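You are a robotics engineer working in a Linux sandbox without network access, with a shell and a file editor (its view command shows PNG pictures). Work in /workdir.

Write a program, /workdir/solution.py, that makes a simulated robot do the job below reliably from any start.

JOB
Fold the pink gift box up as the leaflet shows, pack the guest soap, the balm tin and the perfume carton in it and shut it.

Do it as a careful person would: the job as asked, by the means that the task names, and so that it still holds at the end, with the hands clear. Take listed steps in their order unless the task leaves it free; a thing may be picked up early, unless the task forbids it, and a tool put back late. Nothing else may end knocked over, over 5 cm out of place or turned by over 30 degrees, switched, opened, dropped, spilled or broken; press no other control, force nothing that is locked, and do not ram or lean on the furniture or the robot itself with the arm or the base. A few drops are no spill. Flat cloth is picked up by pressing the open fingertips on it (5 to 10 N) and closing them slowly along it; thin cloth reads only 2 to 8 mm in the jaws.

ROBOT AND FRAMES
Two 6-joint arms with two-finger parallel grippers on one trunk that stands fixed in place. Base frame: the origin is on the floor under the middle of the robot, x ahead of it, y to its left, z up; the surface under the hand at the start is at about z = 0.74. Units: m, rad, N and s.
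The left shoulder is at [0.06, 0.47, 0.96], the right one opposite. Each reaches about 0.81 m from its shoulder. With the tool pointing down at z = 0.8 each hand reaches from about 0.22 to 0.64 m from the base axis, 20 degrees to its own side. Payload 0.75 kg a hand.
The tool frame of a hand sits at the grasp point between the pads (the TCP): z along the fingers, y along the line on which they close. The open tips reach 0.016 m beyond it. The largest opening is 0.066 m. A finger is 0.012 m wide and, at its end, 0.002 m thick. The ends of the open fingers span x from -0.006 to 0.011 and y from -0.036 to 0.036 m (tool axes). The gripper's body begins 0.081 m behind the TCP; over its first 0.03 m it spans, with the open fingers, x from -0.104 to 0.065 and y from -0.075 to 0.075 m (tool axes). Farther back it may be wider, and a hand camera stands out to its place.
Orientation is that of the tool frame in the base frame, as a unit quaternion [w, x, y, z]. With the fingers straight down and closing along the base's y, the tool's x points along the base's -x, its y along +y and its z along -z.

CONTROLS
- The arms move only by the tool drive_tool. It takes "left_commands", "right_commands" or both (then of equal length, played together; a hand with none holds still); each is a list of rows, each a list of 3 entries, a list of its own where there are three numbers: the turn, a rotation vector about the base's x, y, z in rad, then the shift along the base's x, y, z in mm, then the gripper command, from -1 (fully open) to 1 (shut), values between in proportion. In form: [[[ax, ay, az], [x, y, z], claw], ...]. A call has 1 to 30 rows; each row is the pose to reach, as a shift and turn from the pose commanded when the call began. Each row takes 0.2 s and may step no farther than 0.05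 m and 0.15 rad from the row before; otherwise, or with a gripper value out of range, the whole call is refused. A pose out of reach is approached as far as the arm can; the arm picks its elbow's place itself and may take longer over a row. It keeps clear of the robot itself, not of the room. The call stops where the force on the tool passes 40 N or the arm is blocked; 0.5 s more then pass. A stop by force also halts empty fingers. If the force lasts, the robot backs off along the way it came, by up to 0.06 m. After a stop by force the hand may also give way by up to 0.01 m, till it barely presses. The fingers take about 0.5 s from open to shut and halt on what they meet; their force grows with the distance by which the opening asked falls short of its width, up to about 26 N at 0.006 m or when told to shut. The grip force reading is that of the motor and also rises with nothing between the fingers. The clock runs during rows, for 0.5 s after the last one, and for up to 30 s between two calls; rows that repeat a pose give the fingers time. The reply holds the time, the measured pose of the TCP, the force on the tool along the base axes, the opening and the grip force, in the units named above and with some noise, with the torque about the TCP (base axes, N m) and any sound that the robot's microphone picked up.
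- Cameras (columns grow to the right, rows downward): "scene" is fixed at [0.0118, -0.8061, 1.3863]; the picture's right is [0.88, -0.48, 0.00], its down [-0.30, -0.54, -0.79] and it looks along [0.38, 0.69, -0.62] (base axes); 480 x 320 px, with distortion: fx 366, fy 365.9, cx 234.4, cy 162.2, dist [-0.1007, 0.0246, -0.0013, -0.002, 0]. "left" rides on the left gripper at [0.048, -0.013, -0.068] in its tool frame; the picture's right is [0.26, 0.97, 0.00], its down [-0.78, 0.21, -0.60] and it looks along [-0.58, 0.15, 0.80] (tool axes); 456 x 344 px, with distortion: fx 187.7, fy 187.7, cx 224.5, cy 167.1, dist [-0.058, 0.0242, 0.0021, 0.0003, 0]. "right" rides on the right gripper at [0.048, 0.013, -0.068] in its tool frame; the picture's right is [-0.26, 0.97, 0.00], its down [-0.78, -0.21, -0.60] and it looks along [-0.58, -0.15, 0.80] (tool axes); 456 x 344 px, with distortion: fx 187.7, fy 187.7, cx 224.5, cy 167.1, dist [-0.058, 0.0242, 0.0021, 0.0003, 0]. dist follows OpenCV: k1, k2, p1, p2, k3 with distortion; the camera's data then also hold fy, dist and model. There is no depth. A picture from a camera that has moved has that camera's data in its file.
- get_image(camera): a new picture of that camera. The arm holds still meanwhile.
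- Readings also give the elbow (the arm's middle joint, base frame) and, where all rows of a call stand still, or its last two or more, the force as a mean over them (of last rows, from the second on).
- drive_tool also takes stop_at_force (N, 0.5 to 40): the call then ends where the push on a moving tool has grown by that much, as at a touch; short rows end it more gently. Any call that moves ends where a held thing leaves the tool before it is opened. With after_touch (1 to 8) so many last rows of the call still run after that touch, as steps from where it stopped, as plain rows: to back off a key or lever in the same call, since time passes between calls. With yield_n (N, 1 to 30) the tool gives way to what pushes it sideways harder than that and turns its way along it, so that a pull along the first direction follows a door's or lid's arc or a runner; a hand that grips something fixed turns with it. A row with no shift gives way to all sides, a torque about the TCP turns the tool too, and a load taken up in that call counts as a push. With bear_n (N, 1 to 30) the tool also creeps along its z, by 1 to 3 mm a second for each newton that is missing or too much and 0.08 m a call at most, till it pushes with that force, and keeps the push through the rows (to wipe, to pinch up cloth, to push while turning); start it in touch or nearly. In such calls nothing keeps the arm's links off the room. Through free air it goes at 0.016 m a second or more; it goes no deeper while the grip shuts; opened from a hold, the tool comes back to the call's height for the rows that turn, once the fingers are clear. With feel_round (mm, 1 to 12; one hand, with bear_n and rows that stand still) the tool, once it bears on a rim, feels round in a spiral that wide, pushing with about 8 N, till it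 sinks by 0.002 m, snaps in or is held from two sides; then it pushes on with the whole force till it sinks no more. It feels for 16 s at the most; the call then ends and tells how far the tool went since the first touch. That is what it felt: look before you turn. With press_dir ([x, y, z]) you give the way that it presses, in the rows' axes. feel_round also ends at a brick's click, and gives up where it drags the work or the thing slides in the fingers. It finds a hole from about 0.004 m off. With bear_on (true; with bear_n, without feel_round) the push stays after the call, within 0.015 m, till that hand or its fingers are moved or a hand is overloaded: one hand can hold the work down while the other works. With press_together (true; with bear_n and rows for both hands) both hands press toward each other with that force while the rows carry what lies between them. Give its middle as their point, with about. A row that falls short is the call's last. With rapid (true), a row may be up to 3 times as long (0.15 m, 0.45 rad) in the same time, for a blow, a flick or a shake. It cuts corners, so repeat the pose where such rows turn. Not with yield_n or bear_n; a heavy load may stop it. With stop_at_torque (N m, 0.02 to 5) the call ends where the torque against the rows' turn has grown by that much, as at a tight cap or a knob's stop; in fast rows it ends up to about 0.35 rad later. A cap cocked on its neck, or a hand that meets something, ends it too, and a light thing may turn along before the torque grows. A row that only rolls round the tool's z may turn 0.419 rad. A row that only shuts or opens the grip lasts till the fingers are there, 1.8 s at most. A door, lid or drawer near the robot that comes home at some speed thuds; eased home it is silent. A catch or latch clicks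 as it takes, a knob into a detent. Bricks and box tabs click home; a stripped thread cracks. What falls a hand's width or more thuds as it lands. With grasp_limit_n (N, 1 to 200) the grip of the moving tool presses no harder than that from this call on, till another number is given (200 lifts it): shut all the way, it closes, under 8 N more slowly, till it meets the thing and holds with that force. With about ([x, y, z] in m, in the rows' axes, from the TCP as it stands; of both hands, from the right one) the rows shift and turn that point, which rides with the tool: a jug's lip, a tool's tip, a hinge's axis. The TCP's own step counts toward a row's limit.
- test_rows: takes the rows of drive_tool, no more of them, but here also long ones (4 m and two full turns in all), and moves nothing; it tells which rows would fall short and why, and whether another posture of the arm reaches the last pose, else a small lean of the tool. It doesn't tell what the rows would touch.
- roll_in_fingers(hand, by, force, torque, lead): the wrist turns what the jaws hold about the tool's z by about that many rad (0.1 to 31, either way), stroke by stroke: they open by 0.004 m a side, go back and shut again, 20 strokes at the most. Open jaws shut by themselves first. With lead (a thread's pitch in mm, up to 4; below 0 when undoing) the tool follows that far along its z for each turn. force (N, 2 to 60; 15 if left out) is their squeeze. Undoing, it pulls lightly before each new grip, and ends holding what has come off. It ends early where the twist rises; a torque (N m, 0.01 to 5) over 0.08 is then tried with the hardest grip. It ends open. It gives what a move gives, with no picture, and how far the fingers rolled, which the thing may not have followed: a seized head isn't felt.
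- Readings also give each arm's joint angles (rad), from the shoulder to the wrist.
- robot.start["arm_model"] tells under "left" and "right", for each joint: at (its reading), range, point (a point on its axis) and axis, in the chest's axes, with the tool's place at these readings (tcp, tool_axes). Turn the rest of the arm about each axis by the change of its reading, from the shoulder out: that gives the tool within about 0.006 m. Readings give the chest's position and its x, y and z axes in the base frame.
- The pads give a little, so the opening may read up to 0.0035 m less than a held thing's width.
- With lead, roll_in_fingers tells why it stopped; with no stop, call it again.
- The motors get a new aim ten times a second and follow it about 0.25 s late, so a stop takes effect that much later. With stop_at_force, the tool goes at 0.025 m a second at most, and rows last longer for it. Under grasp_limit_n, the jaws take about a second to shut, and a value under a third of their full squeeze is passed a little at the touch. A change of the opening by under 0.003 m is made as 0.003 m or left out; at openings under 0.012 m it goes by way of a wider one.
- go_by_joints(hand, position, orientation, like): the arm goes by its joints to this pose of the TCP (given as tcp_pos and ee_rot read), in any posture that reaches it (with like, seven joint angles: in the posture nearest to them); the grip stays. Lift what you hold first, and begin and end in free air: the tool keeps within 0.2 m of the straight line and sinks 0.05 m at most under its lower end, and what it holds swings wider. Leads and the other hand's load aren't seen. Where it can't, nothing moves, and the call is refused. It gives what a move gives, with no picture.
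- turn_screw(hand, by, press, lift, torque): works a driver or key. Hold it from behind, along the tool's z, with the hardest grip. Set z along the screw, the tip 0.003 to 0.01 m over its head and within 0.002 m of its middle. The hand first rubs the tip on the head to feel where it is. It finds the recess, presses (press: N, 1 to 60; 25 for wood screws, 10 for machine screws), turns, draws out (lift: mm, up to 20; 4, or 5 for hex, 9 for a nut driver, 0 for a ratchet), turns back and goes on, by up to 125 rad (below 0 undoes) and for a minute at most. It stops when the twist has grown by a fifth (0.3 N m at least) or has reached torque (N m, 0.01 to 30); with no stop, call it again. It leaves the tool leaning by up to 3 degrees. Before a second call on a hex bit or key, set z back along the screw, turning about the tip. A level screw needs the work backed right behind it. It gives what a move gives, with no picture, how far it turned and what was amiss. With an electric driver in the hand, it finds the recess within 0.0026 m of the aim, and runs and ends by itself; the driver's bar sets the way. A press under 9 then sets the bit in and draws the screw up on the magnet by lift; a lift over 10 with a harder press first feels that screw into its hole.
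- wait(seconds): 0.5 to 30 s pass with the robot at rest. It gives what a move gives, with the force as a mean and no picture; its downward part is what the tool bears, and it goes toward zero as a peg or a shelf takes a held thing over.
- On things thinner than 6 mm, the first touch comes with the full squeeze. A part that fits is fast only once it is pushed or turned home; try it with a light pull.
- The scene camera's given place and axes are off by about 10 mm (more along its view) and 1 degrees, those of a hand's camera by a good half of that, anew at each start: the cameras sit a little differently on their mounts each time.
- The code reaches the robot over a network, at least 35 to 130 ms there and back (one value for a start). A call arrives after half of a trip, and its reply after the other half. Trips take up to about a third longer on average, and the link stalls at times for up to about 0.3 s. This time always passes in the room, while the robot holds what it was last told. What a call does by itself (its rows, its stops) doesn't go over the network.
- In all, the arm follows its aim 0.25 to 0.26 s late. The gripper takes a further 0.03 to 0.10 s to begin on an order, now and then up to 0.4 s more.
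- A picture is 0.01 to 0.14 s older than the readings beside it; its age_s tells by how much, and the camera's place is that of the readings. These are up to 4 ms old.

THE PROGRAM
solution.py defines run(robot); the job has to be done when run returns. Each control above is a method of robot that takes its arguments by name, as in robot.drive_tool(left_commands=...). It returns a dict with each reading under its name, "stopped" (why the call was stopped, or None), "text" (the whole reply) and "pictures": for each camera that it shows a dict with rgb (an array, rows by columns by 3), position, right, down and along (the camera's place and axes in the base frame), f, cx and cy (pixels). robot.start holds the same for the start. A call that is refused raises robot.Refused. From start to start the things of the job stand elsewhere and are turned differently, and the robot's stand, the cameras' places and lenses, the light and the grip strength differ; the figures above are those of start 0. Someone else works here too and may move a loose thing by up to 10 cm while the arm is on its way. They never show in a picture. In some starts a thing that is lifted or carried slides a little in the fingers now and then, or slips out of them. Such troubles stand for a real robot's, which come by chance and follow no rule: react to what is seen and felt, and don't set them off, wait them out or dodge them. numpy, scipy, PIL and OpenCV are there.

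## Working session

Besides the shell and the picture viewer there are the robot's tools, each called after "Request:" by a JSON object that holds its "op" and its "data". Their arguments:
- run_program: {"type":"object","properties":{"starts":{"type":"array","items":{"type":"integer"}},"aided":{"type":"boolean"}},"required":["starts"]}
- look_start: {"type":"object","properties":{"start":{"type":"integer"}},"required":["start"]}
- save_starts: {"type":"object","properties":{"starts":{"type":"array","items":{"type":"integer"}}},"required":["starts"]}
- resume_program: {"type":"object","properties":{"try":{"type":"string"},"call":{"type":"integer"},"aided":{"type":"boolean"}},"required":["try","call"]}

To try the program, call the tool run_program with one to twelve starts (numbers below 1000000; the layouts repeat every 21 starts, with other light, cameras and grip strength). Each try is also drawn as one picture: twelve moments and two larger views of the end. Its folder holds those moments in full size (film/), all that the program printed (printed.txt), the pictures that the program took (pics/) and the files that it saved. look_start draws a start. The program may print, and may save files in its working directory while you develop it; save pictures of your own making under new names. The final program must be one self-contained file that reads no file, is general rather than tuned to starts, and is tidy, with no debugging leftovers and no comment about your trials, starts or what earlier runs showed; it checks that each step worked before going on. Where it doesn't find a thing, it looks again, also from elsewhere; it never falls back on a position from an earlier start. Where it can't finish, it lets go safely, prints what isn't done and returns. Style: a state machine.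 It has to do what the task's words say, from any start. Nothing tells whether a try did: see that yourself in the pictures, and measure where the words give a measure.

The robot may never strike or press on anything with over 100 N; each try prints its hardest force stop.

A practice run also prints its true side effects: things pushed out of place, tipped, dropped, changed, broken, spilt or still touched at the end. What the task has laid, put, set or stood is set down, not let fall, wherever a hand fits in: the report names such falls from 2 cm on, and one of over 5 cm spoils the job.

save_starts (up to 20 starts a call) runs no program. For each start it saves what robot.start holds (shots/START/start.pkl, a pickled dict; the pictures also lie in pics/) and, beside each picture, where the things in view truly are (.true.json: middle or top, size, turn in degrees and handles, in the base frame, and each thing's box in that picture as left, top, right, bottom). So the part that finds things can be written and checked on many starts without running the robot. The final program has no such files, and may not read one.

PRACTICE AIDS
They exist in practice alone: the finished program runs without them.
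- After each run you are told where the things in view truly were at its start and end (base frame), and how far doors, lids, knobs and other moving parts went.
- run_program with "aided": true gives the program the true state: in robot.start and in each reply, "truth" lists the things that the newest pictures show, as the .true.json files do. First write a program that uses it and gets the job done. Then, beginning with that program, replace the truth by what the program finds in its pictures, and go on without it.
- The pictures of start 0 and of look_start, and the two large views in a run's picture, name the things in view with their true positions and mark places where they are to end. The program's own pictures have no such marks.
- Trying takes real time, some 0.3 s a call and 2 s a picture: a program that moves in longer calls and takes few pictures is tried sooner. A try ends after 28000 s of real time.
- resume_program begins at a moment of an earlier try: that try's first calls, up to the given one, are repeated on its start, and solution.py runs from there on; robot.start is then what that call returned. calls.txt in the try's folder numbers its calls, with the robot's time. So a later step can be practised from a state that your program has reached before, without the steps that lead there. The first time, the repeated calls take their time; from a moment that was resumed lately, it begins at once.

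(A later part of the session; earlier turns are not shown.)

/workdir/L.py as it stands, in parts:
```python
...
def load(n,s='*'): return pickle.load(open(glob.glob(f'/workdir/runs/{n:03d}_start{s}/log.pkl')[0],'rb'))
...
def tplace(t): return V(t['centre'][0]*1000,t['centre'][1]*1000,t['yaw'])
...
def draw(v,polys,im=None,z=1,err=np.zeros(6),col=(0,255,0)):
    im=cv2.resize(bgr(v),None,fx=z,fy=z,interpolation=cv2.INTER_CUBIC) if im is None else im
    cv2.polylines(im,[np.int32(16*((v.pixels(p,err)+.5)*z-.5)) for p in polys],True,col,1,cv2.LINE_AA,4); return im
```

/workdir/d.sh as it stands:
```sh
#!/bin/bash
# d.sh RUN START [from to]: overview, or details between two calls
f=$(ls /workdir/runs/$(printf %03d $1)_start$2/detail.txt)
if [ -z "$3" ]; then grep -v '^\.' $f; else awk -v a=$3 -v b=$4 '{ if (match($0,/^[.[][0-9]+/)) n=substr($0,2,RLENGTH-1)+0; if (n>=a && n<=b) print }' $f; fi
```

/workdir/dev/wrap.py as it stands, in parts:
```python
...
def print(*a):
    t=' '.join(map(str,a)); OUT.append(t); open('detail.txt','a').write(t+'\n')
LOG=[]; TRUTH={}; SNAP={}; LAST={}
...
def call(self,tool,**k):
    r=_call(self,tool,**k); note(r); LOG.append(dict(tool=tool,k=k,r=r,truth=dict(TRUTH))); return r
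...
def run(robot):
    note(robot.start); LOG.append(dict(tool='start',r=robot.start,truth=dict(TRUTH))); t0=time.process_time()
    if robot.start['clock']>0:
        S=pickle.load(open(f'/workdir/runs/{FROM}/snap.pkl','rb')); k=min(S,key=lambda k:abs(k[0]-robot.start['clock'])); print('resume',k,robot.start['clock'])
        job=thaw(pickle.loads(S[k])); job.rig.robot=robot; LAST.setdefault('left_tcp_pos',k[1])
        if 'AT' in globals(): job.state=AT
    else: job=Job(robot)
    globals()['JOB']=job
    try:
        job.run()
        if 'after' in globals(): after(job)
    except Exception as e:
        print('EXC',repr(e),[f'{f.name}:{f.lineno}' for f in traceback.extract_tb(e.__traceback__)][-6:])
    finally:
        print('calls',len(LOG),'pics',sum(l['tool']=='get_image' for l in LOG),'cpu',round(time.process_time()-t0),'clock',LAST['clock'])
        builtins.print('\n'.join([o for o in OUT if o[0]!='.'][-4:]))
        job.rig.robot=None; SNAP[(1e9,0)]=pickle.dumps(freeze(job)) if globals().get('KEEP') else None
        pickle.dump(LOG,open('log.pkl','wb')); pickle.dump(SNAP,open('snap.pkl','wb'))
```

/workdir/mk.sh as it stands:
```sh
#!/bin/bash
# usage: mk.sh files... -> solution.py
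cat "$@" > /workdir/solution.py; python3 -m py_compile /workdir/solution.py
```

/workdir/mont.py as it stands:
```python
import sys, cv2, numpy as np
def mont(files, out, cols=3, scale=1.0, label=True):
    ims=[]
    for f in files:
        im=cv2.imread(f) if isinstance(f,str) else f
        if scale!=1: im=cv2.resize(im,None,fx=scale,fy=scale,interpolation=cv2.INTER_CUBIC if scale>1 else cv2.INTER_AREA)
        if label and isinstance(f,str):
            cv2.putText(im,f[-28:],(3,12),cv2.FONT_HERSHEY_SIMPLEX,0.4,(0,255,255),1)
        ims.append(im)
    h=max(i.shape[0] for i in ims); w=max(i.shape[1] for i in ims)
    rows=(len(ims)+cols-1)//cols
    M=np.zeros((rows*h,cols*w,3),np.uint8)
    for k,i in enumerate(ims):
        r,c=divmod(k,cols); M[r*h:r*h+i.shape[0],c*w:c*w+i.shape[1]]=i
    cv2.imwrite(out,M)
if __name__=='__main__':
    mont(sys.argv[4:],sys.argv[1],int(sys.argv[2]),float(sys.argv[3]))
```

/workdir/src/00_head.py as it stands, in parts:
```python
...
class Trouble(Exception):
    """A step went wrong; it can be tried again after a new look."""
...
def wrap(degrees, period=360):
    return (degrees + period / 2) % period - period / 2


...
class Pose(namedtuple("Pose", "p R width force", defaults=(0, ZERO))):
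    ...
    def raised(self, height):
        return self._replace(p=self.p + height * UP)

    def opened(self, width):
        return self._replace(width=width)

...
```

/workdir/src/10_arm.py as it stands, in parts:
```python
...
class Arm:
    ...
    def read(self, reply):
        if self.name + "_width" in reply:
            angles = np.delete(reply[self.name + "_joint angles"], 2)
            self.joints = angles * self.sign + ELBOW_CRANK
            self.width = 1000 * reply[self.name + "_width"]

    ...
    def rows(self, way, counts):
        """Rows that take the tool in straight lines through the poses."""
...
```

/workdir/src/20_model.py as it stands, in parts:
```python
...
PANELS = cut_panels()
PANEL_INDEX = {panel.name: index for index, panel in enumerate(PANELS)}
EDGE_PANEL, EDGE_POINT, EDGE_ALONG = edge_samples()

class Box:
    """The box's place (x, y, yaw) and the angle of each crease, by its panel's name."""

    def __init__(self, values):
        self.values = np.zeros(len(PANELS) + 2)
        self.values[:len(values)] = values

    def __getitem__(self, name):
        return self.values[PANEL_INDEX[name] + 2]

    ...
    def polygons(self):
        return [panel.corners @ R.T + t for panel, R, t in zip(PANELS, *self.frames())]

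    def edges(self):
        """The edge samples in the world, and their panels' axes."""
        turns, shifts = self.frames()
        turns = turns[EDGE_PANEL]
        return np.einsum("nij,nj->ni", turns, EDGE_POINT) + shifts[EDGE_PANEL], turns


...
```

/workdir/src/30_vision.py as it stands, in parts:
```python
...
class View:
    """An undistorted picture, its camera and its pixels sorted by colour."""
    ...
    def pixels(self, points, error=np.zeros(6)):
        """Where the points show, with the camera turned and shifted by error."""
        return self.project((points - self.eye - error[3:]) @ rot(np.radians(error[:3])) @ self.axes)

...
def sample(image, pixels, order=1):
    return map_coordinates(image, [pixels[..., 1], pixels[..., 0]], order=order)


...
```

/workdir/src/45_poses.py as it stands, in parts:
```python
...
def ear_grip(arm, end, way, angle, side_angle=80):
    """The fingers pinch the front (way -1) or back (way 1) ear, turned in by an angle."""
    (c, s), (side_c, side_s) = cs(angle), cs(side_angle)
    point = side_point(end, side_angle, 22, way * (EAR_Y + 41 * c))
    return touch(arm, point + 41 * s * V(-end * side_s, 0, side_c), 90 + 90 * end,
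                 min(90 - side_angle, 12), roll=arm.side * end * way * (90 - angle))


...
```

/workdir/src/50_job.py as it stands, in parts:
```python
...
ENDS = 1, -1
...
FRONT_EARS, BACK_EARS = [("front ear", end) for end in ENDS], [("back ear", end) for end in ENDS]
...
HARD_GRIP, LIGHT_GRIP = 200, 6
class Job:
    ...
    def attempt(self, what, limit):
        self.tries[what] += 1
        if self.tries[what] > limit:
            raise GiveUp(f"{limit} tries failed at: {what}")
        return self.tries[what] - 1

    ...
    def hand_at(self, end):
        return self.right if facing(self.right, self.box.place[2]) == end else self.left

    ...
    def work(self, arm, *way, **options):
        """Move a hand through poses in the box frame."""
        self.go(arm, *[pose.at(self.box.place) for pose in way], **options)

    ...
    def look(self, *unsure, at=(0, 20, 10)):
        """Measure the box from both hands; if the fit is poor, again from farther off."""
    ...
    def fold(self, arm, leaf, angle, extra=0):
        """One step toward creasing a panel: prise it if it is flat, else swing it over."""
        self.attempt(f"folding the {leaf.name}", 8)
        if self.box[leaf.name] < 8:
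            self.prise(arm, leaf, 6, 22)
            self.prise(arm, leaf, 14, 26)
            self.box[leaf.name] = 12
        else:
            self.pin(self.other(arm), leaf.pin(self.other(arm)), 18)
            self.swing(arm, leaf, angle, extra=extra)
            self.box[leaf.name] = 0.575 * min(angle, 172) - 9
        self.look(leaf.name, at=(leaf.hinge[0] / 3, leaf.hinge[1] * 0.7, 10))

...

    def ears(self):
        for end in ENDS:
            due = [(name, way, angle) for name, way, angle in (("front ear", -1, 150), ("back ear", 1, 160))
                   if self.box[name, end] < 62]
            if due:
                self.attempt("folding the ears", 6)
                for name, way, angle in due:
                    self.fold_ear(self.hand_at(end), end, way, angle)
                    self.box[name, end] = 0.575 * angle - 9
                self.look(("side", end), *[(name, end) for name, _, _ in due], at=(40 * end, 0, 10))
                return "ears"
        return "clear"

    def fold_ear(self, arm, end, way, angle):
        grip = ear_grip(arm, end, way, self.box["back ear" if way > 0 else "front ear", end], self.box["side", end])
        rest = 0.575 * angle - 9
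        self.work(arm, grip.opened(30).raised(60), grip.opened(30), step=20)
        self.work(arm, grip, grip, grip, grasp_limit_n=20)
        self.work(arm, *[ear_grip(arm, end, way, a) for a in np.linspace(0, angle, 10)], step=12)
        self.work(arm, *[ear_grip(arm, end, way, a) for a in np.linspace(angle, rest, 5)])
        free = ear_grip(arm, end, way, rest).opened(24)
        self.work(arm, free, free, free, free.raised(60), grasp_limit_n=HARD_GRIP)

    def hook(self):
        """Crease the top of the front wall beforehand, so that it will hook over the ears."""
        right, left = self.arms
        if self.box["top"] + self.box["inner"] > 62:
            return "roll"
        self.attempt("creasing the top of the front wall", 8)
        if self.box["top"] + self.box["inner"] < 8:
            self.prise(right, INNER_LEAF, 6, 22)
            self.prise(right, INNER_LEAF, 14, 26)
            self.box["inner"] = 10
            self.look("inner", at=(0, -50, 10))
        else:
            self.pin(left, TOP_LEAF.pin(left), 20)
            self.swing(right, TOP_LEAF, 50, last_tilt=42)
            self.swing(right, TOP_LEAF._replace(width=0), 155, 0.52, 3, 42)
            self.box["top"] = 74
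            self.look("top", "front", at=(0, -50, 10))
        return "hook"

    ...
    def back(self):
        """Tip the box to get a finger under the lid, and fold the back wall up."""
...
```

```bash
cd /workdir; ./d.sh 48 7 14 80
```

```text
[16] 191.5 sides
.16 pin:1263 l[-43.8 3.2 72.8] e[-1.8 0.7 -1.2] w0.0 |
.17 pin:1264 l[-42.7 1.5 3. ] e[-0.7 -1. -1. ] w0.0 | @=(376,13,-96)
.18 swing:1496 r[116.5 3.4 36.2] e[-0.3 0.9 0.5] w60.0 |
.19 swing:1497 r[96.9 7.4 21.9] e[2.1 4.9 1.1] w60.0 | s+=14
.20 swing:1501 r[40.9 4. 33.2] e[3.8 1.5 -1.2] w61.0 | @=(376,14,-96) s+=138 fe+=-5 be+=-5
.21 swing:1502 r[114.2 2.8 92.6] e[-0.5 0.3 1.9] w60.0 | s+=70 fe+=-1 be+=-1
.22 look:1272 r[128.7 -63.3 176.6] e[0.1 0.2 3.4] w66.0 l[-57.4 -81.7 175.4] e[0.5 1.2 2.8] w66.0 | @=(376,13,-96)
  LOOK err[-7.5  0.7  0.1] mis 0.001 s+ 73/70 |
[25] 211.7 sides
.25 prise:1483 l[-109.7 2.2 68.8] e[-0.6 -0.3 0.5] w55.0 |
.26 prise:1484 l[-109. 3. 1.4] e[0.1 0.5 0.1] w55.0 |
.27 prise:1486 l[-106. 2.5 2. ] e[-1.4 0. 0.4] w45.7 | @=(376,14,-96)
.28 prise:1489 l[-106.2 2.3 3.9] e[-1.9 -0.2 0.3] w45.5 | s-=6
.29 prise:1491 l[-107.5 2.8 27.9] e[0.3 0.3 -0.9] w52.5 | @=(376,11,-96)
.30 prise:1492 l[-108.8 2.4 70.8] e[0.3 -0.1 -0.5] w55.5 |
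.31 prise:1483 l[-105.1 2.1 68.5] e[-0. -0.4 0.2] w63.5 |
.32 prise:1484 l[-104.9 2.2 1.9] e[0.2 -0.3 0.6] w63.3 |
.33 prise:1486 l[-99.6 2.3 2.1] e[1. -0.2 0.5] w52.5 |
.34 prise:1489 l[-100.8 1.8 4.1] e[-1.1 -0.7 0.1] w50.5 | s-=12
.35 prise:1491 l[-102.6 3.5 27.6] e[0.6 1. -1.5] w59.5 | @=(377,8,-96)
.36 prise:1492 l[-104.4 3.4 71.3] e[0.7 0.9 -0. ] w63.5 |
.37 look:1272 r[71.1 -62.4 172.3] e[0.2 1. -0.9] w66.0 l[-115.1 -82.4 175.9] e[0.5 0.6 3.3] w63.5 |
  LOOK err[-7.7  0.3  0.4] mis 0.001 s- 9/11 |
[40] 250.6 sides
.40 pin:1263 r[39.7 3.4 75.3] e[-2.3 0.9 1.3] w0.0 |
.41 pin:1264 r[42.3 4. 3.8] e[0.3 1.5 -0.2] w0.0 |
.42 swing:1496 l[-117.3 3.2 35.8] e[-0.5 0.7 0.1] w59.5 |
.43 swing:1497 l[-95.5 5.2 21.8] e[-0.8 2.7 1.1] w60.0 | s-=16
.44 swing:1501 l[-41.5 3.2 32.9] e[-4.3 0.7 -1.4] w60.5 | s-=138 fe-=-6 be-=-6
.45 swing:1502 l[-115. 2.9 90.8] e[-0.3 0.4 0. ] w59.5 | s-=71 fe-=-1 be-=-1
.46 look:1272 r[71.5 -64.3 172.7] e[0.8 -0.4 -0.5] w66.0 l[-116. -83.3 174.7] e[-0. -0.7 2.1] w65.5 |
  LOOK err[-8.4  0.5  0.4] mis 0.000 s- 73/71 |
[49] 270.8 sides
[49] 270.8 ears
.50 fold_ear:1540 r[94.8 -96. 23.6] e[1.4 0.8 1.2] w30.0 |
.51 fold_ear:1541 r[93.2 -97.3 22.3] e[-0.2 -0.5 -0.1] w2.0 | @=(378,8,-96) s+=77
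.52 fold_ear:1542 r[67.9 -14.7 28.4] e[-1. 0.9 1.4] w2.0 | @=(382,0,-102) s+=81 fe+=143
.53 fold_ear:1543 r[49.4 -62. 30. ] e[0.8 0.9 -0.6] w2.0 | @=(383,0,-101) fe+=72
.54 fold_ear:1545 r[48. -63.3 90.5] e[-0.6 -0.4 -0.1] w24.0 | s+=70
.55 fold_ear:1540 r[94.1 96.8 21.9] e[1. 0. -0.6] w30.0 | s+=60 be+=-5
.56 fold_ear:1541 r[93.6 95.8 19.7] e[0.5 -1. -2.8] w0.5 | be+=-1
.58 fold_ear:1542 r[74.9 13. 24.6] e[-0.8 0.5 -1.2] w0.5 |
.59 fold_ear:1543 r[48.3 60.6 30.4] e[0.5 2. -0.3] w0.5 |
.60 fold_ear:1545 r[48.1 59.3 87.9] e[0.3 0.6 -2.8] w23.5 |
.61 look:1272 r[139.9 -62.4 174.7] e[0.3 1.4 1.5] w65.5 l[-47. -83.4 172.5] e[0.1 -0.7 -0.1] w65.5 |
  LOOK err[-7.3 -0.7 -0. ] mis 0.001 s+ 63/59 fe+ 77/72 be+ 58/-1 |
[64] 317.9 ears
.64 fold_ear:1540 r[64.2 76.1 35.8] e[0.6 -0.1 -1.7] w29.5 |
.65 fold_ear:1541 r[64.2 75.7 35. ] e[0.7 -0.5 -2.4] w0.0 |
.67 fold_ear:1542 r[74.9 12.8 24.1] e[-0.8 0.4 -1.6] w0.0 |
.68 fold_ear:1543 r[48.8 59.7 29.4] e[1. 1.1 -1.3] w0.0 |
.69 fold_ear:1545 r[48.3 58.9 87.9] e[0.5 0.3 -2.8] w24.0 |
.70 look:1272 r[144.7 -52.7 175.4] e[-0.4 1.4 2.2] w66.0 l[-39.7 -90.9 173.1] e[-0.8 -0.4 0.5] w65.5 |
  LOOK err[-7.  -0.3  0.1] mis 0.000 s+ 62/59 fe+ 77/72 be+ 52/-1 |
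[73] 343.7 ears
.73 fold_ear:1540 r[67.5 78.6 35. ] e[1.2 -1.3 -1.6] w30.2 |
.74 fold_ear:1541 r[68. 79.1 33.3] e[1.7 -0.9 -3.3] w0.0 |
.76 fold_ear:1542 r[75.6 12. 24.1] e[-0.1 -0.5 -1.7] w0.0 |
.77 fold_ear:1543 r[47.3 58.9 30.8] e[-0.5 0.3 0.2] w0.0 |
.78 fold_ear:1545 r[48.2 59.2 88.2] e[0.4 0.6 -2.5] w24.0 |
.79 look:1272 r[144.9 -53.5 174.7] e[-0.1 0.9 1.5] w66.0 l[-40. -90.7 171.9] e[-1. -0.4 -0.8] w65.5 |
  LOOK err[-7.5 -0.7 -0. ] mis 0.000 s+ 62/59 fe+ 77/72 be+ 58/-1 |
```

```bash
cd /workdir && cat >> L.py <<'E'
def tname(n): return 'pink gift box '+({'front':'front wall','top':'wall top','inner':'inner wall','back':'back wall','flap':'lid flap'}.get(n,n) if isinstance(n,str) else ('right ' if n[1]>0 else 'left ')+n[0].replace('wing','lid wing'))
def short(n): return n if isinstance(n,str) else ''.join(w[0] for w in n[0].split())+'+-'[n[1]<0]
def tbox(T): return Box(np.r_[tplace(T['pink gift box']),[T.get(tname(p.name),{}).get('now',0) for p in PANELS[1:]]])
def look_at(L,i):
    """views and data of the look that ended at or before call i"""
    while 'look' not in L[i]: i-=1
    k=L[i]['look']; vs=[]; j=i
    for eye,axes in k['cams'][::-1]:
        while L[j]['tool']!='get_image': j-=1
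        d=list(L[j]['r']['pictures'].values())[0]; v=View(d); v.d=d; v.eye,v.axes=eye,axes; vs.insert(0,v); j-=1
    return vs,k,L[i]['truth']
E
cat > sl.py <<'E'
from L import *
# sl.py RUN START call [call..] : show looks
L=load(int(sys.argv[1]),sys.argv[2]); rows=[]
for i in map(int,sys.argv[3:]):
    vs,k,T=look_at(L,i); b=Box(k['out'])
    rows.append(np.hstack([draw(v,b.polygons(),z=2)[100:620,130:830] for v in vs]))
cv2.imwrite('view/sl.png',np.vstack(rows))
E
python3 sl.py 48 7 64
```

```text
(no output)
```

View /workdir/view/sl.png

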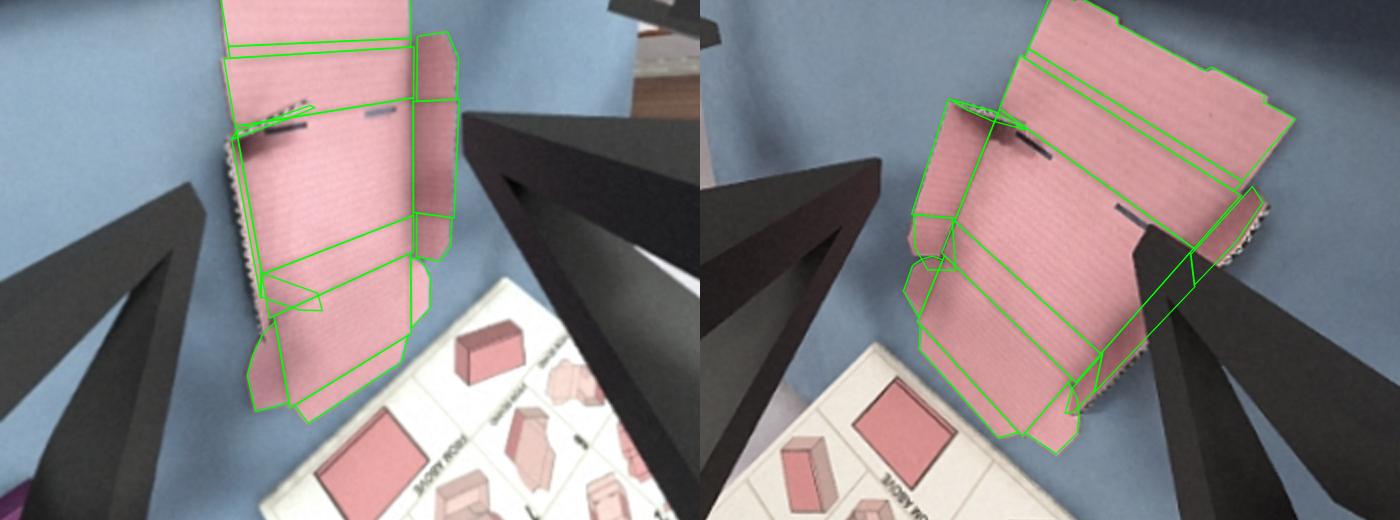

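```bash
cd /workdir && cat > t.py <<'E'
from L import *
L=load(48,7)
def flute(v):
    red=cv2.GaussianBlur(v.redness/(v.grey+10),(0,0),0.7)
    cl=cv2.morphologyEx(red,cv2.MORPH_CLOSE,cv2.getStructuringElement(cv2.MORPH_ELLIPSE,(7,7)))
    a=(cl-red)
    g=np.log(v.grey+10); b=cv2.GaussianBlur(cv2.morphologyEx(g,cv2.MORPH_BLACKHAT,np.ones((5,5))),(0,0),1)
    return a,b
ims=[]
for i in (49,64):
    vs,k,T=look_at(L,i); b=Box(k['out']); t=tbox(T)
    F=[flute(v) for v in vs]
    ims.append(np.hstack([np.clip(x*s,0,255).astype(np.uint8) for f in F for x,s in zip(f,(1200,900))]))
    for name in FRONT_EARS+BACK_EARS:
        for m in (0,1):
            out=[]
            for a in range(0,121,6):
                c=Box(b.values); c[name]=a; P=c.edges()[0][(EDGE_PANEL==PANEL_INDEX[name])&(np.abs(EDGE_POINT[:,0])>112)&(np.abs(EDGE_POINT[:,1])>60)]
                out.append(sum(sample(f[m],v.pixels(P)).mean() for f,v in zip(F,vs)))
            print(short(name),round(t[name]),m,(np.array(out)*100).astype(int),6*np.argmax(out))
cv2.imwrite('view/t.png',np.vstack(ims))
E
python3 t.py
```

```text
fe+ -1 0 [0 1 0 0 0 0 0 0 0 0 0 0 0 0 5 0 0 0 0 0 0] 84
fe+ -1 1 [ 1  5  2  1  1  1  1  1  2  2  2  2  3  7 18  2  1  1  2  3  2] 84
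fe- -1 0 [0 0 0 0 0 0 0 0 0 0 0 2 3 2 0 0 0 0 0 0 0] 72
fe- -1 1 [ 7  4  3  2  2  2  2  2  1  1  3  8 13 12  3  2  1  1  1  1  1] 72
be+ -1 0 [0 0 1 1 1 2 1 1 2 1 1 0 0 0 0 0 0 0 1 0 0] 48
be+ -1 1 [1 2 3 4 5 4 3 3 3 3 3 3 4 3 1 1 1 1 1 3 5] 120
be- -1 0 [1 0 1 1 1 1 2 1 1 1 1 1 1 0 0 0 0 0 0 0 0] 36
be- -1 1 [5 5 4 3 2 2 1 2 2 2 2 2 2 4 4 2 1 1 1 2 4] 0
fe+ 72 0 [0 0 0 0 0 0 0 0 0 0 1 2 9 3 2 1 0 0 0 0 0] 72
fe+ 72 1 [ 6  3  1  1  1  1  1  1  2  2  4  9 13 13 26 14  5  3  3  3  3] 84
fe- -1 0 [0 0 0 0 0 0 0 0 0 0 0 0 3 2 0 0 0 0 0 0 0] 72
fe- -1 1 [1 2 1 1 1 1 1 1 1 2 1 3 7 7 5 4 3 2 2 1 1] 72
be+ -1 0 [0 0 0 0 0 0 0 1 1 1 1 1 1 0 0 0 0 0 0 0 0] 66
be+ -1 1 [2 6 6 4 3 3 3 4 4 4 4 4 4 5 4 2 1 1 2 3 3] 12
be- -1 0 [0 0 0 0 1 1 1 2 2 1 1 0 0 0 0 0 0 0 0 0 0] 42
be- -1 1 [2 1 1 2 2 1 1 2 2 3 3 2 2 2 3 4 2 1 2 3 2] 90
```

View /workdir/view/t.png

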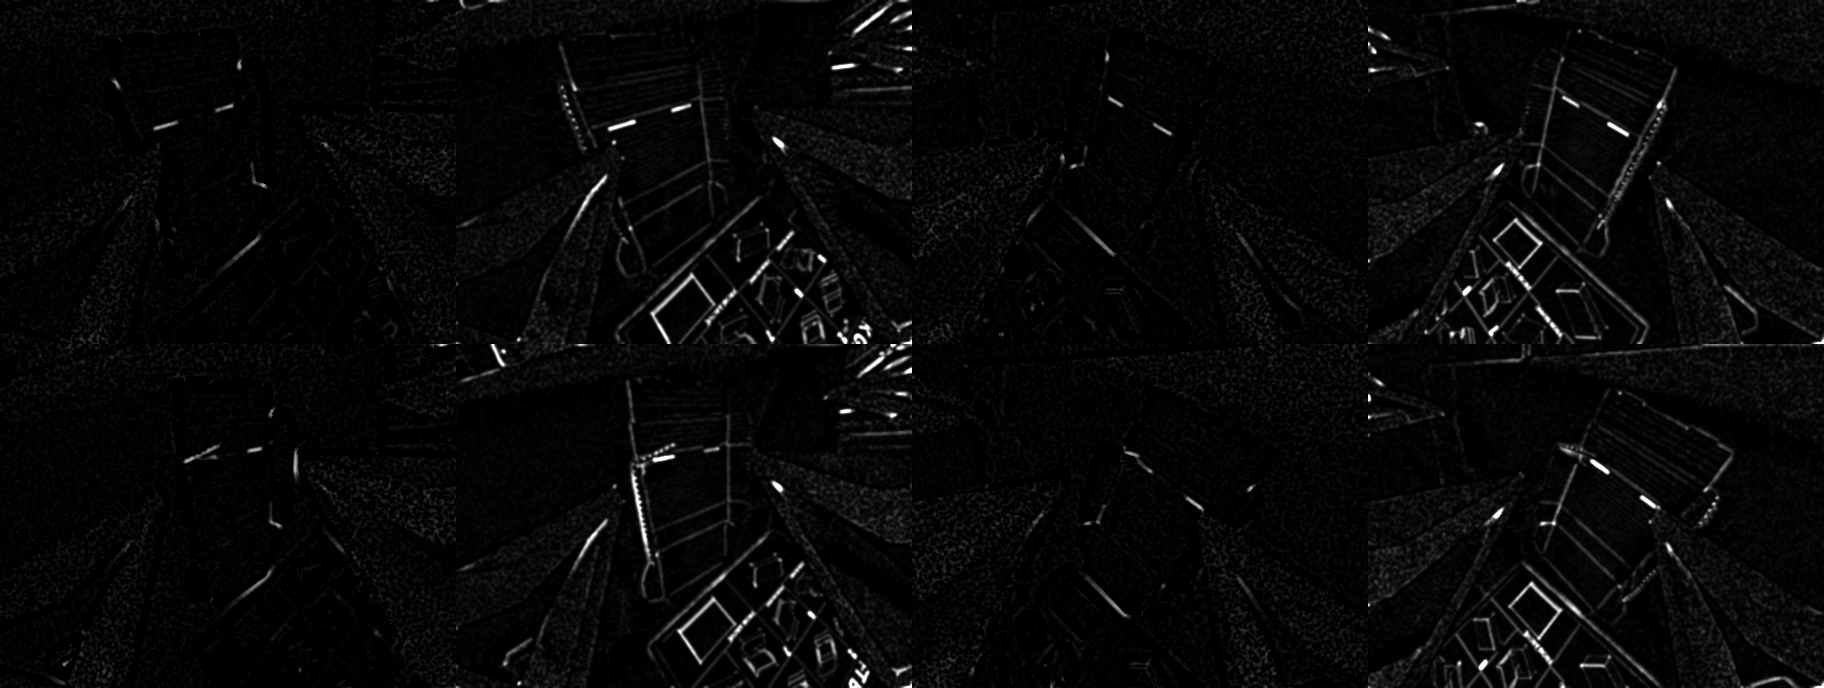

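```bash
cd /workdir && python3 - <<'E'
s=open('src/50_job.py').read()
a=s.index("    def ears(self):"); b=s.index("    def hook(self):")
s=s[:a]+'''    def ears(self):
        for end, (name, way, angle) in product(ENDS, (("front ear", -1, 155), ("back ear", 1, 162))):
            if self.box[name, end] < 62:
                self.attempt("folding the ears", 9)
                self.fold_ear(self.hand_at(end), (name, end), way, angle)
                self.look(("side", end))
                return "ears"
        return "clear"

    def check_pinch(self, arm, what):
        if not 1 < arm.width < 5:
            raise Trouble(f"the {what} isn't in the fingers")

    def fold_ear(self, arm, ear, way, angle):
        """Pinch an ear and turn it in by an angle; it springs back."""
        name, end = ear
        grip = ear_grip(arm, end, way, self.box[ear], self.box["side", end])
        self.work(arm, grip.opened(30).raised(60), grip.opened(30), step=20)
        self.work(arm, grip, grip, grip, grasp_limit_n=HARD_GRIP)
        self.check_pinch(arm, name)
        self.work(arm, *[ear_grip(arm, end, way, a) for a in np.linspace(self.box[ear], angle, 10)], step=12)
        self.check_pinch(arm, name)
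        self.box[ear] = sprung_back(angle - 5)
        self.work(arm, *[ear_grip(arm, end, way, a) for a in np.linspace(angle, self.box[ear], 5)])
        free = ear_grip(arm, end, way, self.box[ear]).opened(24)
        self.work(arm, free, free, free, free.raised(60))

'''+s[b:]
s=s.replace("self.box[leaf.name] = 0.575 * min(angle, 172) - 9","self.box[leaf.name] = sprung_back(angle)")
open('src/50_job.py','w').write(s)
s=open('src/20_model.py').read()
s=s.replace('''class Box:
''','''def sprung_back(angle):
    """The angle at which a crease comes to rest after it was folded this far."""
    return 0.575 * min(angle, 172) - 9


class Box:
''')
open('src/20_model.py','w').write(s)
E
cat > dev/x1.py <<'E'
STOP='wings'
FROM='048_start7'
E
./mk.sh src/*.py dev/wrap.py dev/x1.py; head -3 runs/048_start7/calls.txt; grep -n ' 270\.[0-9] s' runs/048_start7/calls.txt
```

```text
1 1.1 s go_by_joints
2 2.7 s go_by_joints
3 2.8 s get_image
140:140 270.8 s drive_tool
141:141 270.9 s get_image
142:142 270.9 s get_image
```

```bash
cd /workdir && python3 - <<'E'
s=open('dev/wrap.py').read()
s=s.replace("""        if 'AT' in globals(): job.state=AT
""","""        if 'AT' in globals(): job.state=AT
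        n=max(int(l.split()[0]) for l in open(f'/workdir/runs/{FROM}/calls.txt') if float(l.split()[1])<=robot.start['clock']+0.01); LOG.extend([dict(tool='old')]*n)
        if 'fix' in globals(): fix(job)
""")
open('dev/wrap.py','w').write(s)
E
./mk.sh src/*.py dev/wrap.py dev/x1.py
```

```text
(no output)
```

Request:
{"op": "resume_program", "data": {"try": "048_start7", "call": 142, "aided": true}}

```text
start 7: the program ran to its end; ended at 705 s after 166 calls; force stops 0; side effects: none; picture: runs/049_start7/film.png
truly, at the start (base frame, m): pink gift box middle [0.358, -0.003, 0.741], turned -103.0 degrees; guest soap middle [0.497, 0.285, 0.749], turned 79.0 degrees; pink gift box inside top [0.36, -0.003, 0.743], turned -103.0 degrees; balm tin middle [0.397, 0.256, 0.749], turned 164.0 degrees; perfume carton middle [0.477, -0.241, 0.75], turned -8.0 degrees; pink gift box right side middle [0.335, -0.108, 0.741], turned to 0.0 degrees (shut 90.0, open 0.0); pink gift box right back ear middle [0.41, -0.124, 0.741], turned to 0.0 degrees (shut 90.0, open 0.0); pink gift box right front ear middle [0.258, -0.09, 0.741], turned to -0.0 degrees (shut 90.0, open 0.0); pink gift box back wall middle [0.434, -0.02, 0.741], turned to -0.0 degrees (shut 90.0, open 0.0); pink gift box front wall middle [0.283, 0.014, 0.741], turned to -0.0 degrees (shut 90.0, open 0.0); pink gift box wall top middle [0.26, 0.019, 0.741], turned to -0.0 degrees (shut 90.0, open 0.0); pink gift box right lid wing middle [0.485, -0.13, 0.741], turned to 0.0 degrees (shut 90.0, open 0.0); pink gift box inner wall middle [0.237, 0.024, 0.741], turned to 0.0 degrees (shut 90.0, open 0.0); pink gift box lid middle [0.504, -0.035, 0.741], turned to -0.0 degrees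 (shut 90.0, open 0.0); pink gift box left side middle [0.382, 0.102, 0.741], turned to 0.0 degrees (shut 90.0, open 0.0); pink gift box left back ear middle [0.456, 0.085, 0.741], turned to 0.0 degrees (shut 90.0, open 0.0)
truly, at the end (base frame, m): pink gift box middle [0.403, 0.019, 0.742], turned -2.0 degrees; guest soap middle [0.497, 0.285, 0.749], turned 79.0 degrees; pink gift box inside top [0.403, 0.02, 0.743], turned -2.0 degrees; balm tin middle [0.567, 0.379, 0.749], turned -141.0 degrees; perfume carton middle [0.503, -0.301, 0.75], turned -90.0 degrees; pink gift box left back ear middle [0.332, 0.082, 0.768], turned to 69.7 degrees (shut 90.0, open 0.0); pink gift box left side middle [0.309, 0.021, 0.761], turned to 70.7 degrees (shut 90.0, open 0.0); pink gift box left front ear middle [0.331, -0.041, 0.769], turned to 71.2 degrees (shut 90.0, open 0.0); pink gift box inner wall middle [0.399, -0.106, 0.744], turned to 1.2 degrees (shut 90.0, open 0.0); pink gift box back wall middle [0.405, 0.096, 0.742], turned to -0.0 degrees (shut 90.0, open 0.0); pink gift box wall top middle [0.4, -0.082, 0.742], turned to 5.4 degrees (shut 90.0, open 0.0); pink gift box left lid wing middle [0.31, 0.173, 0.742], turned to 0.0 degrees (shut 90.0, open 0.0); pink gift box front wall middle [0.4, -0.059, 0.742], turned to -0.0 degrees (shut 90.0, open 0.0); pink gift box right back ear middle [0.477, 0.076, 0.768], turned to 74.8 degrees (shut 90.0, open 0.0); pink gift box lid middle [0.407, 0.168, 0.742], turned to 0.0 degrees (shut 90.0, open 0.0); pink gift box right front ear middle [0.471, -0.045, 0.769], turned to 71.0 degrees (shut 90.0, open 0.0)
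truly, parts that move: pink gift box right side turns from 90 (shut) to 0 (open) degrees: 0 at the start, 0 to 137.8 on the way, 70 at the end; pink gift box right back ear turns from 90 (shut) to 0 (open) degrees: 0 at the start, -4.7 to 155.1 on the way, 74.8 at the end; pink gift box right front ear turns from 90 (shut) to 0 (open) degrees: -0 at the start, -4.7 to 147.8 on the way, 71 at the end; pink gift box back wall turns from 90 (shut) to 0 (open) degrees: -0 at the start, -0.3 to 0.9 on the way, -0 at the end; pink gift box front wall turns from 90 (shut) to 0 (open) degrees: -0 at the start, -0.6 to 1.5 on the way, -0 at the end; pink gift box wall top turns from 90 (shut) to 0 (open) degrees: -0 at the start, -0 to 7.2 on the way, 5.4 at the end; pink gift box right lid wing turns from 90 (shut) to 0 (open) degrees: 0 at the start, 0 to 0 on the way, 0 at the end; pink gift box inner wall turns from 90 (shut) to 0 (open) degrees: 0 at the start, 0 to 4.5 on the way, 1.2 at the end
  LOOK err[-8.  -0.5 -0. ] mis 0.000 top -1/5 inner 1/1 be- 81/70 |
[309] 704.6 hook
EXC GiveUp('8 tries failed at: creasing the top of the front wall') ['run:1829', 'run:1221', 'step:1771', 'step:1224', 'hook:1561', 'attempt:1229']
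calls 309 pics 26 cpu 3 clock 704.6
```

```bash
cd /workdir; ./d.sh 49 7 140 214; python3 sl.py 49 7 212
```

```text
[143] 270.9 ears
.144 fold_ear:1546 r[93.9 -96.8 23.4] e[0.4 0. 1. ] w30.0 | @=(377,8,-96) s+=69 s-=71
.145 fold_ear:1547 r[93.7 -96.8 23.5] e[0.2 -0. 1.2] w2.0 | @=(378,8,-96) s+=77
.147 fold_ear:1549 r[71.4 -12.8 28. ] e[-0.8 1.1 1.6] w2.0 | @=(384,-1,-103) s+=82 fe+=148
.148 fold_ear:1552 r[48.6 -62.8 31. ] e[0.1 0.1 0.4] w2.0 | @=(384,-1,-102) s+=80 fe+=71
.149 fold_ear:1554 r[47.3 -63.7 89.8] e[-1.2 -0.8 -0.7] w24.0 | s+=70
.150 look:1277 r[99.7 -43.4 173.8] e[0.2 0.4 0.6] w66.0 l[-87.2 -63.8 172.5] e[-0.1 -1.2 -0.2] w65.5 |
  LOOK err[-7.1  0.7 -0.1] mis 0.000 s+ 74/70 fe+ 77/71 |
[153] 299.3 ears
.153 fold_ear:1546 r[92.5 95.9 21.7] e[-0.1 -0.9 -0.9] w29.7 |
.154 fold_ear:1547 r[92.1 95.4 21.8] e[-0.6 -1.4 -0.8] w2.0 | @=(383,-2,-102) s+=77
.156 fold_ear:1549 r[75.6 13. 26.8] e[-1.5 1.1 1.3] w2.0 | @=(372,-3,-96) tilt=1 s+=80 be+=155
.157 fold_ear:1552 r[47.6 60.1 30.7] e[-0.3 0.2 0.1] w2.0 | @=(374,-4,-96) tilt=0 be+=75
.158 fold_ear:1554 r[48.5 60.9 88.3] e[0.6 1. -2.3] w24.0 | s+=70
.159 look:1277 r[106.5 -31. 174.6] e[0.4 1.2 1.4] w66.0 l[-76.9 -71.9 172.4] e[0.3 0. -0.2] w65.5 |
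  LOOK err[-7.6  0.9  0. ] mis 0.000 s+ 74/70 fe+ 76/71 be+ 80/75 |
[162] 322.1 ears
.163 fold_ear:1546 l[-93.6 -96.5 22.8] e[-0.1 0.3 0.5] w29.5 |
.164 fold_ear:1547 l[-92.6 -97. 22.6] e[0.9 -0.2 0.2] w2.0 | s-=77
.166 fold_ear:1549 l[-69.7 -13.5 28.3] e[2.5 0.4 2. ] w2.0 | @=(383,0,-89) tilt=1 s-=81 fe-=148
.167 fold_ear:1552 l[-47.9 -61. 30.1] e[0.7 1.9 -0.4] w2.0 | @=(384,0,-90) tilt=0 fe-=71
.168 fold_ear:1554 l[-48.2 -62.9 89.1] e[0.3 0. -1.5] w24.0 | s-=71
.169 look:1277 r[99.2 -42.2 175.1] e[-0.7 1. 1.9] w66.0 l[-86.1 -62.5 174.3] e[0.4 0.7 1.7] w66.0 |
  LOOK err[-6.9  0.5 -0.1] mis 0.001 s- 73/71 fe- 76/71 be+ 79/75 |
[172] 351.4 ears
.172 fold_ear:1546 l[-94.4 94.6 19.4] e[-1.5 -2.2 -3.1] w30.0 |
.173 fold_ear:1547 l[-92.5 93.9 19.6] e[0.4 -2.9 -2.9] w2.0 | @=(383,1,-90) s-=77
.175 fold_ear:1549 l[-76. 12.3 25.2] e[1.1 0.4 -0.3] w2.0 | @=(365,9,-101) tilt=1 front=2 s-=81 be-=151
.176 fold_ear:1552 l[-48.3 59. 28.4] e[-0.3 -0.9 -2.3] w2.0 | @=(366,9,-102) be-=70
.177 fold_ear:1554 l[-47.7 59.8 87.3] e[0.3 -0.1 -3.4] w24.0 | tilt=0 s-=71
.178 look:1277 r[94.3 -51.7 173.8] e[1.3 1.4 0.6] w66.0 l[-94.5 -53.7 174. ] e[0.1 0.2 1.3] w66.0 |
  LOOK err[-7.7  0.2  0.4] mis 0.000 s- 73/71 be- 81/70 |
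[181] 375.2 ears
[181] 375.2 clear
[181] 375.2 turn
.181 rest:1265 r[359.5 -13.6 307.2] e[1.2 -0.6 4. ] w66.0 |
.182 turn:1474 l[-91.9 21.7 22. ] e[0.8 -0.8 -0.6] w30.0 |
.183 turn:1475 l[-90.2 20. 20.4] e[2.6 -2.5 -2.2] w2.0 | @=(366,7,-101) s-=82
.184 turn:1476 l[-0.6 -62.7 24.6] e[0.1 -0.2 -1. ] w2.0 | @=(391,0,0) tilt=1
.185 turn:1478 l[-94.8 21.7 70.6] e[-2. -0.8 -2. ] w30.0 | @=(391,-1,0) tilt=0 s-=71
.186 look:1277 r[-72.9 -72.2 175.1] e[0.3 0.6 1.9] w66.0 l[-72.8 114.6 174.4] e[0.9 -0.2 1.8] w66.0 |
  LOOK err[-6.7  1.2 -0.4] mis 0.000 s- 74/71 be- 81/70 |
[189] 395.7 turn
[189] 395.7 hook
.189 prise:1488 r[3.3 -124.9 68.6] e[0.8 0.5 0.3] w52.0 |
.190 prise:1489 r[3.2 -126.1 2.6] e[0.7 -0.6 1.3] w52.0 | front=0
.191 prise:1491 r[3. -126.4 2.3] e[0.5 -5.5 0.8] w51.2 | @=(391,-2,0)
.192 prise:1494 r[-1.4 -120.8 3.3] e[-3.9 4.3 -0.3] w15.0 | @=(388,-11,0)
.193 prise:1496 r[4.1 -128.2 29.1] e[1.6 0.4 0.4] w58.0 | @=(395,-2,-1)
.194 prise:1497 r[1.4 -126. 69.8] e[-1.1 -0.6 -1.4] w52.0 |
.195 prise:1488 r[1.6 -120.6 68.6] e[-0.9 0.9 0.3] w60.0 |
.196 prise:1489 r[2.3 -121.7 2.6] e[-0.2 -0.2 1.2] w59.7 |
.197 prise:1491 r[2.2 -119.5 2.4] e[-0.3 -2.5 0.8] w50.8 |
.198 prise:1494 r[2.2 -119.5 4. ] e[-0.3 -2.6 0.1] w50.5 | @=(395,-1,-1) top=3 inner=3
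.199 prise:1496 r[3.8 -118.5 29.8] e[1.3 1.9 0.8] w57.5 | @=(395,1,-1) inner=1
.200 prise:1497 r[2. -122.4 70.4] e[-0.5 -0.9 -0.9] w60.5 |
.201 look:1277 r[-72.6 -144.1 175. ] e[0.1 -0.8 1.8] w66.0 l[-75.4 44.3 172.1] e[-1.2 0. -0.6] w66.0 |
  LOOK err[-7.2 -0.4 -0.7] mis 0.000 inner -1/1 be- 81/70 |
[204] 435.4 hook
.204 prise:1488 r[2.4 -123.4 69.5] e[-0.1 2. 1.3] w52.0 |
.205 prise:1489 r[1.1 -125. 2.1] e[-1.4 0.4 0.8] w52.0 |
.206 prise:1491 r[2.5 -122. 2.8] e[0. -1. 1.2] w41.5 | @=(396,1,-1) top=0
.207 prise:1494 r[2. -121.5 4.5] e[-0.5 -1.2 0.9] w41.5 | top=2 inner=4
.208 prise:1496 r[2.8 -122.7 28.3] e[0.3 1.1 -0.3] w48.5 | @=(396,3,-1) top=0 inner=1
.209 prise:1497 r[2.4 -124.5 70.7] e[-0.1 0.9 -0.6] w52.5 |
.210 prise:1488 r[2.8 -119.9 69.5] e[0.3 1.6 1.1] w60.5 |
.211 prise:1489 r[2.1 -120.8 2.3] e[-0.4 0.6 1. ] w60.5 |
.212 prise:1491 r[2.7 -117.1 2.1] e[0.2 -0.1 0.6] w49.0 | @=(397,2,-1)
.213 prise:1494 r[2. -116.9 4.1] e[-0.5 -0.9 0.3] w48.8 | top=4 inner=3
.214 prise:1496 r[3.1 -118.8 27.7] e[0.6 0.7 -1.2] w55.8 | @=(397,4,-2) top=2 inner=1
```

View /workdir/view/sl.png

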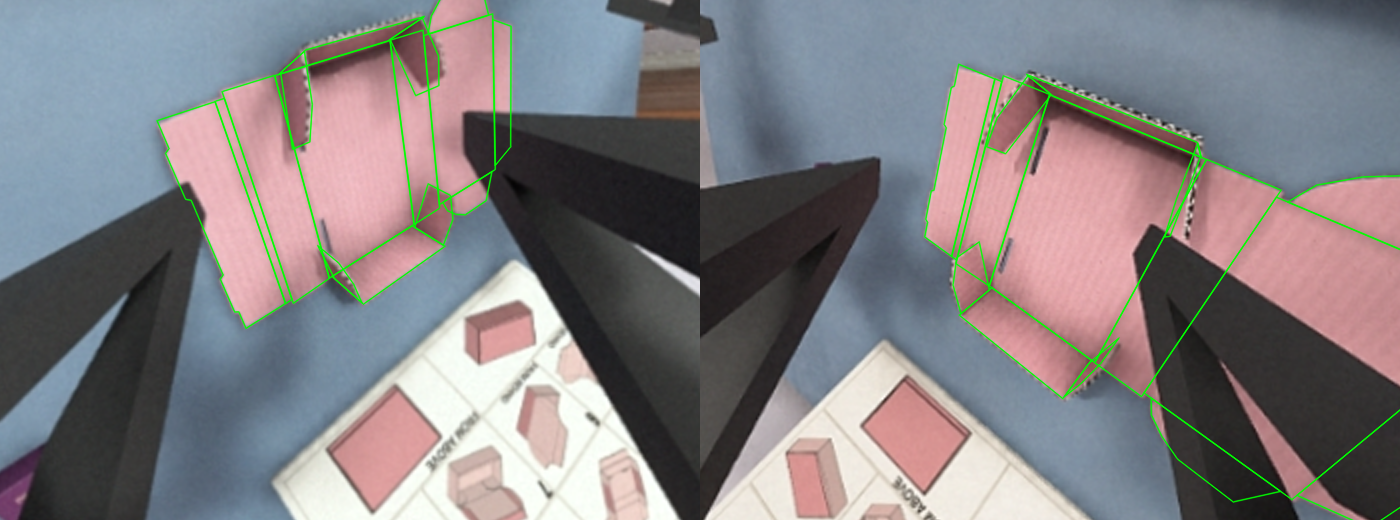

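```bash
cd /workdir && for r in 019 022 023 024 025 026 027 035 036 037 041 043; do echo == $r; grep -n 'o\.prise(\|o\.rim(\|o\.hold(' runs/${r}_start7/solution.py | grep -v 'def \|25,36' | cut -c1-260; done; grep -n 'shut \|lift \|prised\|to1\|to5\|^off\|^push' runs/022_start7/printed.txt runs/025_start7/printed.txt runs/026_start7/printed.txt  runs/027_start7/printed.txt runs/043_start7/printed.txt | cut -c6-9,29-220 | sed 's/F\[[^]]*\]//' | head -70
```

```text
== 019
190:        o.prise(s,(86.5,0),180,41.3); o.go(s,o.W(s,V(140,0,70),(180,42,90),60))
191:        o.hold(-s); o.rim(s,86.5,0,41.3,(120,135) if s>0 else (145,))
== 022
227:        o.prise(s,(86.5*s,0),az,41.3); o.hold(-s,(-38*s,0),az+180,36); o.rim(s,(86.5*s,0),az,41.3,140 if s>0 else 150)
233:    o.away(-1); o.prise(1,(0,-104.5),90,38); o.hold(-1,(0,40),-90,40); o.curl(1); o.roll(1)
== 023
236:    o.hold(-1,(0,-68),-90,40); o.rim(1,(0,-97.8),90,44.7,50,w=50,te=42); o.rim(1,(0,-97.8),90,44.7,125,w=0,te=42); o.up(-1,70); o.look()
237:    o.hold(-1,(0,40),-90,40); o.roll(1)
== 024
== 025
234:        o.prise(s,(82.3*s,152),az,32.7,lat=-25); o.hold(-s,(-38*s,135),az+180,40); o.rim(s,(82.3*s,152),az,32.7,178,w=50,lat=-15,ex=2); o.away(-s)
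235:        o.prise(s,(86.5*s,0),az,41.3); o.hold(-s,(-42*s,0),az+180,36); o.rim(s,(86.5*s,0),az,41.3,168,ex=5)
241:    o.away(-1); o.quiet=True; o.prise(1,(0,-104.5),90,38)
243:    o.hold(-1,(0,-68),-90,40); o.rim(1,(0,-97.8),90,44.7,50,w=50,te=42); o.rim(1,(0,-97.8),90,44.7,125,w=0,te=42); o.up(-1,70); o.look()
244:    o.hold(-1,(0,40),-90,40); o.quiet=False; o.roll(1)
== 026
246:        o.prise(s,(82.3*s,152),az,32.7,lat=-25); o.hold(-s,(-38*s,135),az+180,40); o.rim(s,(82.3*s,152),az,32.7,178,w=50,lat=-15,ex=2); o.away(-s)
247:        o.prise(s,(86.5*s,0),az,41.3); o.hold(-s,(-42*s,0),az+180,36); o.rim(s,(86.5*s,0),az,41.3,141)
253:    o.away(-1); o.quiet=True; o.prise(1,(0,-104.5),90,38)
255:    o.hold(-1,(0,-66),-90,40); o.rim(1,(0,-97.8),90,44.7,50,w=50,te=42); o.rim(1,(0,-97.8),90,44.7,155,w=0,te=42,rr=0.52,ex=3); o.up(-1,70); o.look()
== 027
== 035
263:        o.hold(-s,(0,20),90,36)
294:    o.quiet=True; o.away(1); o.prise(-1,(0,200.7),-90,32.3); o.hold(1,(0,120),90,40); o.rim(-1,(0,200.7),-90,32.3,178,w=40,ex=3); o.up(1,70); o.look()
== 036
263:        o.hold(-s,(0,20),90,36)
289:    o.quiet=True; o.away(1); o.prise(-1,(0,200.7),-90,32.3); o.hold(1,(0,120),90,40); o.rim(-1,(0,200.7),-90,32.3,178,w=40,ex=3); o.up(1,70); o.look()
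== 037
263:        o.hold(-s,(0,0),90,36)
== 041
== 043
022_2:prised  | (345,9,2) -95 t0 RS=12
022_3:off     | (345,9,1) -95 t0 RS=70
022_4:off     | (345,9,1) -95 t0 RFE=77 RS=70
022_5:off     | (345,9,1) -95 t0 RBE=82 RFE=77 RS=70
022_6:prised  | (343,40,2) -95 t0 LS=9 RBE=82 RFE=77 RS=70
022_7:off     | (343,40,1) -95 t0 LBE=-5 LFE=-4 LS=72 RBE=82 RFE=77 RS=70
022_8:off     | (343,40,1) -95 t0 LBE=-5 LFE=77 LS=72 RBE=82 RFE=77 RS=70
022_9:off     | (343,40,1) -95 t0 LBE=82 LFE=77 LS=72 RBE=82 RFE=77 RS=70
022_13:shut    r tip[-0.9 -101.4 2.4] err[-0.9 -2.9 -0.6]  w43.0 | (374,-39,2) 0 t0 LBE=82 LFE=77 LS=72 RBE=82 RFE=77 RS=70
022_14:lift    r tip[-0.6 -100.8 2.6] err[-0.6 -2.3 -0.4]  w42.5 | (374,-39,2) 0 t0 IW=13 LBE=82 LFE=77 LS=72 RBE=82 RFE=77 RS=70 WT=10
022_15:shut    r tip[-1.8 -92.5 2.6] err[-1.8 -2.0 -0.4]  w52.0 | (375,-36,2) 0 t0 LBE=82 LFE=77 LS=72 RBE=82 RFE=77 RS=70
022_16:lift    r tip[-2.3 -91.7 2.3] err[-2.3 -1.2 -0.7]  w50.3 | (375,-36,2) 0 t0 IW=14 LBE=82 LFE=77 LS=72 RBE=82 RFE=77 RS=70 WT=18
022_17:prised  | (375,-34,2) 0 t0 IW=1 LBE=82 LFE=77 LS=72 RBE=82 RFE=77 RS=70 WT=5
022_18:push    r tip[4.9 -131.6 1.6] err[4.9 -1.1 1.6]  w61.2 | (376,-34,1) 0 t0 FW=4 IW=2 LBE=82 LFE=77 LS=72 RBE=82 RFE=77 RS=70 WT=6
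022_23:off     r tip[0.7 -124.3 30.4] err[0.7 0.7 0.4]  w61.2 | (375,-34,1) 0 t0 FW=36 IW=1 LBE=82 LFE=77 LS=69 RBE=82 RFE=78 RS=67 WT=5
025_2:prised  | (351,3,2) -95 t0 RLW=12
025_3:to178   r tip[65.3 152.4 5.0] err[5.8 0.4 0.7]  w50.5 | (351,3,2) -95 t0 RLW=172
025_4:off     | (351,3,2) -95 t0 RLW=91
025_5:prised  | (353,6,2) -95 t0 RS=12
026_2:prised  | (347,4,2) -96 t0 RLW=13
026_3:to178   r tip[64.0 152.7 5.4] err[4.5 0.7 1.1]  w50.5 | (347,4,2) -95 t0 RLW=172
026_4:off     | (347,4,2) -95 t0 RLW=91
026_5:prised  | (350,10,2) -95 t0 RS=12
026_6:to141   r tip[68.1 0.6 20.0] err[2.8 0.6 -1.3]  w60.5 | (350,10,1) -95 t0 RBE=-6 RFE=-6 RS=138
026_7:off     | (350,10,1) -95 t0 RBE=-1 RFE=-1 RS=71
026_8:off     | (350,10,1) -95 t0 RFE=76
026_9:off     | (350,10,1) -95 t0 RBE=83
026_10:prised  | (379,25,2) -96 t0 LLW=11 RBE=82
026_11:to178   l tip[-72.1 153.6 -0.7] err[-12.6 1.6 -4.9]  w51.0 | (379,22,11) -97 t7 LLW=54 RLW=112
026_12:off     | (376,14,2) -98 t0 LLW=26 RLW=129 RS=70
026_13:prised  | (378,10,2) -98 t0 LS=13 RLW=91
026_14:to141   l tip[-68.5 -1.7 19.0] err[-3.3 -1.7 -2.2]  w60.5 | (378,10,1) -98 t0 LBE=-4 LFE=-4 LS=137
026_15:off     | (378,10,1) -98 t0 LBE=-1 LFE=-1 LS=70
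026_16:off     | (378,10,1) -98 t0 LFE=77
026_17:off     | (378,10,1) -98 t0 LBE=82
026_21:prised  | (359,7,2) 0 t0 IW=1 WT=5
026_22:to50    r tip[6.0 -123.1 23.8] err[6.0 -3.6 -0.4]  w51.5 | (359,7,2) 0 t0 IW=13 WT=35
026_23:off     | (359,7,2) 0 t0 IW=0 WT=13
026_25:to155   r tip[3.2 -79.1 14.8] err[3.2 -1.6 1.7]  w0.0 | (361,10,2) 1 t0 IW=4 LFE=88 RFE=88 WT=143
026_27:off     | (361,10,2) 1 t0 IW=2 LFE=78 LS=69 RFE=77 WT=74
```

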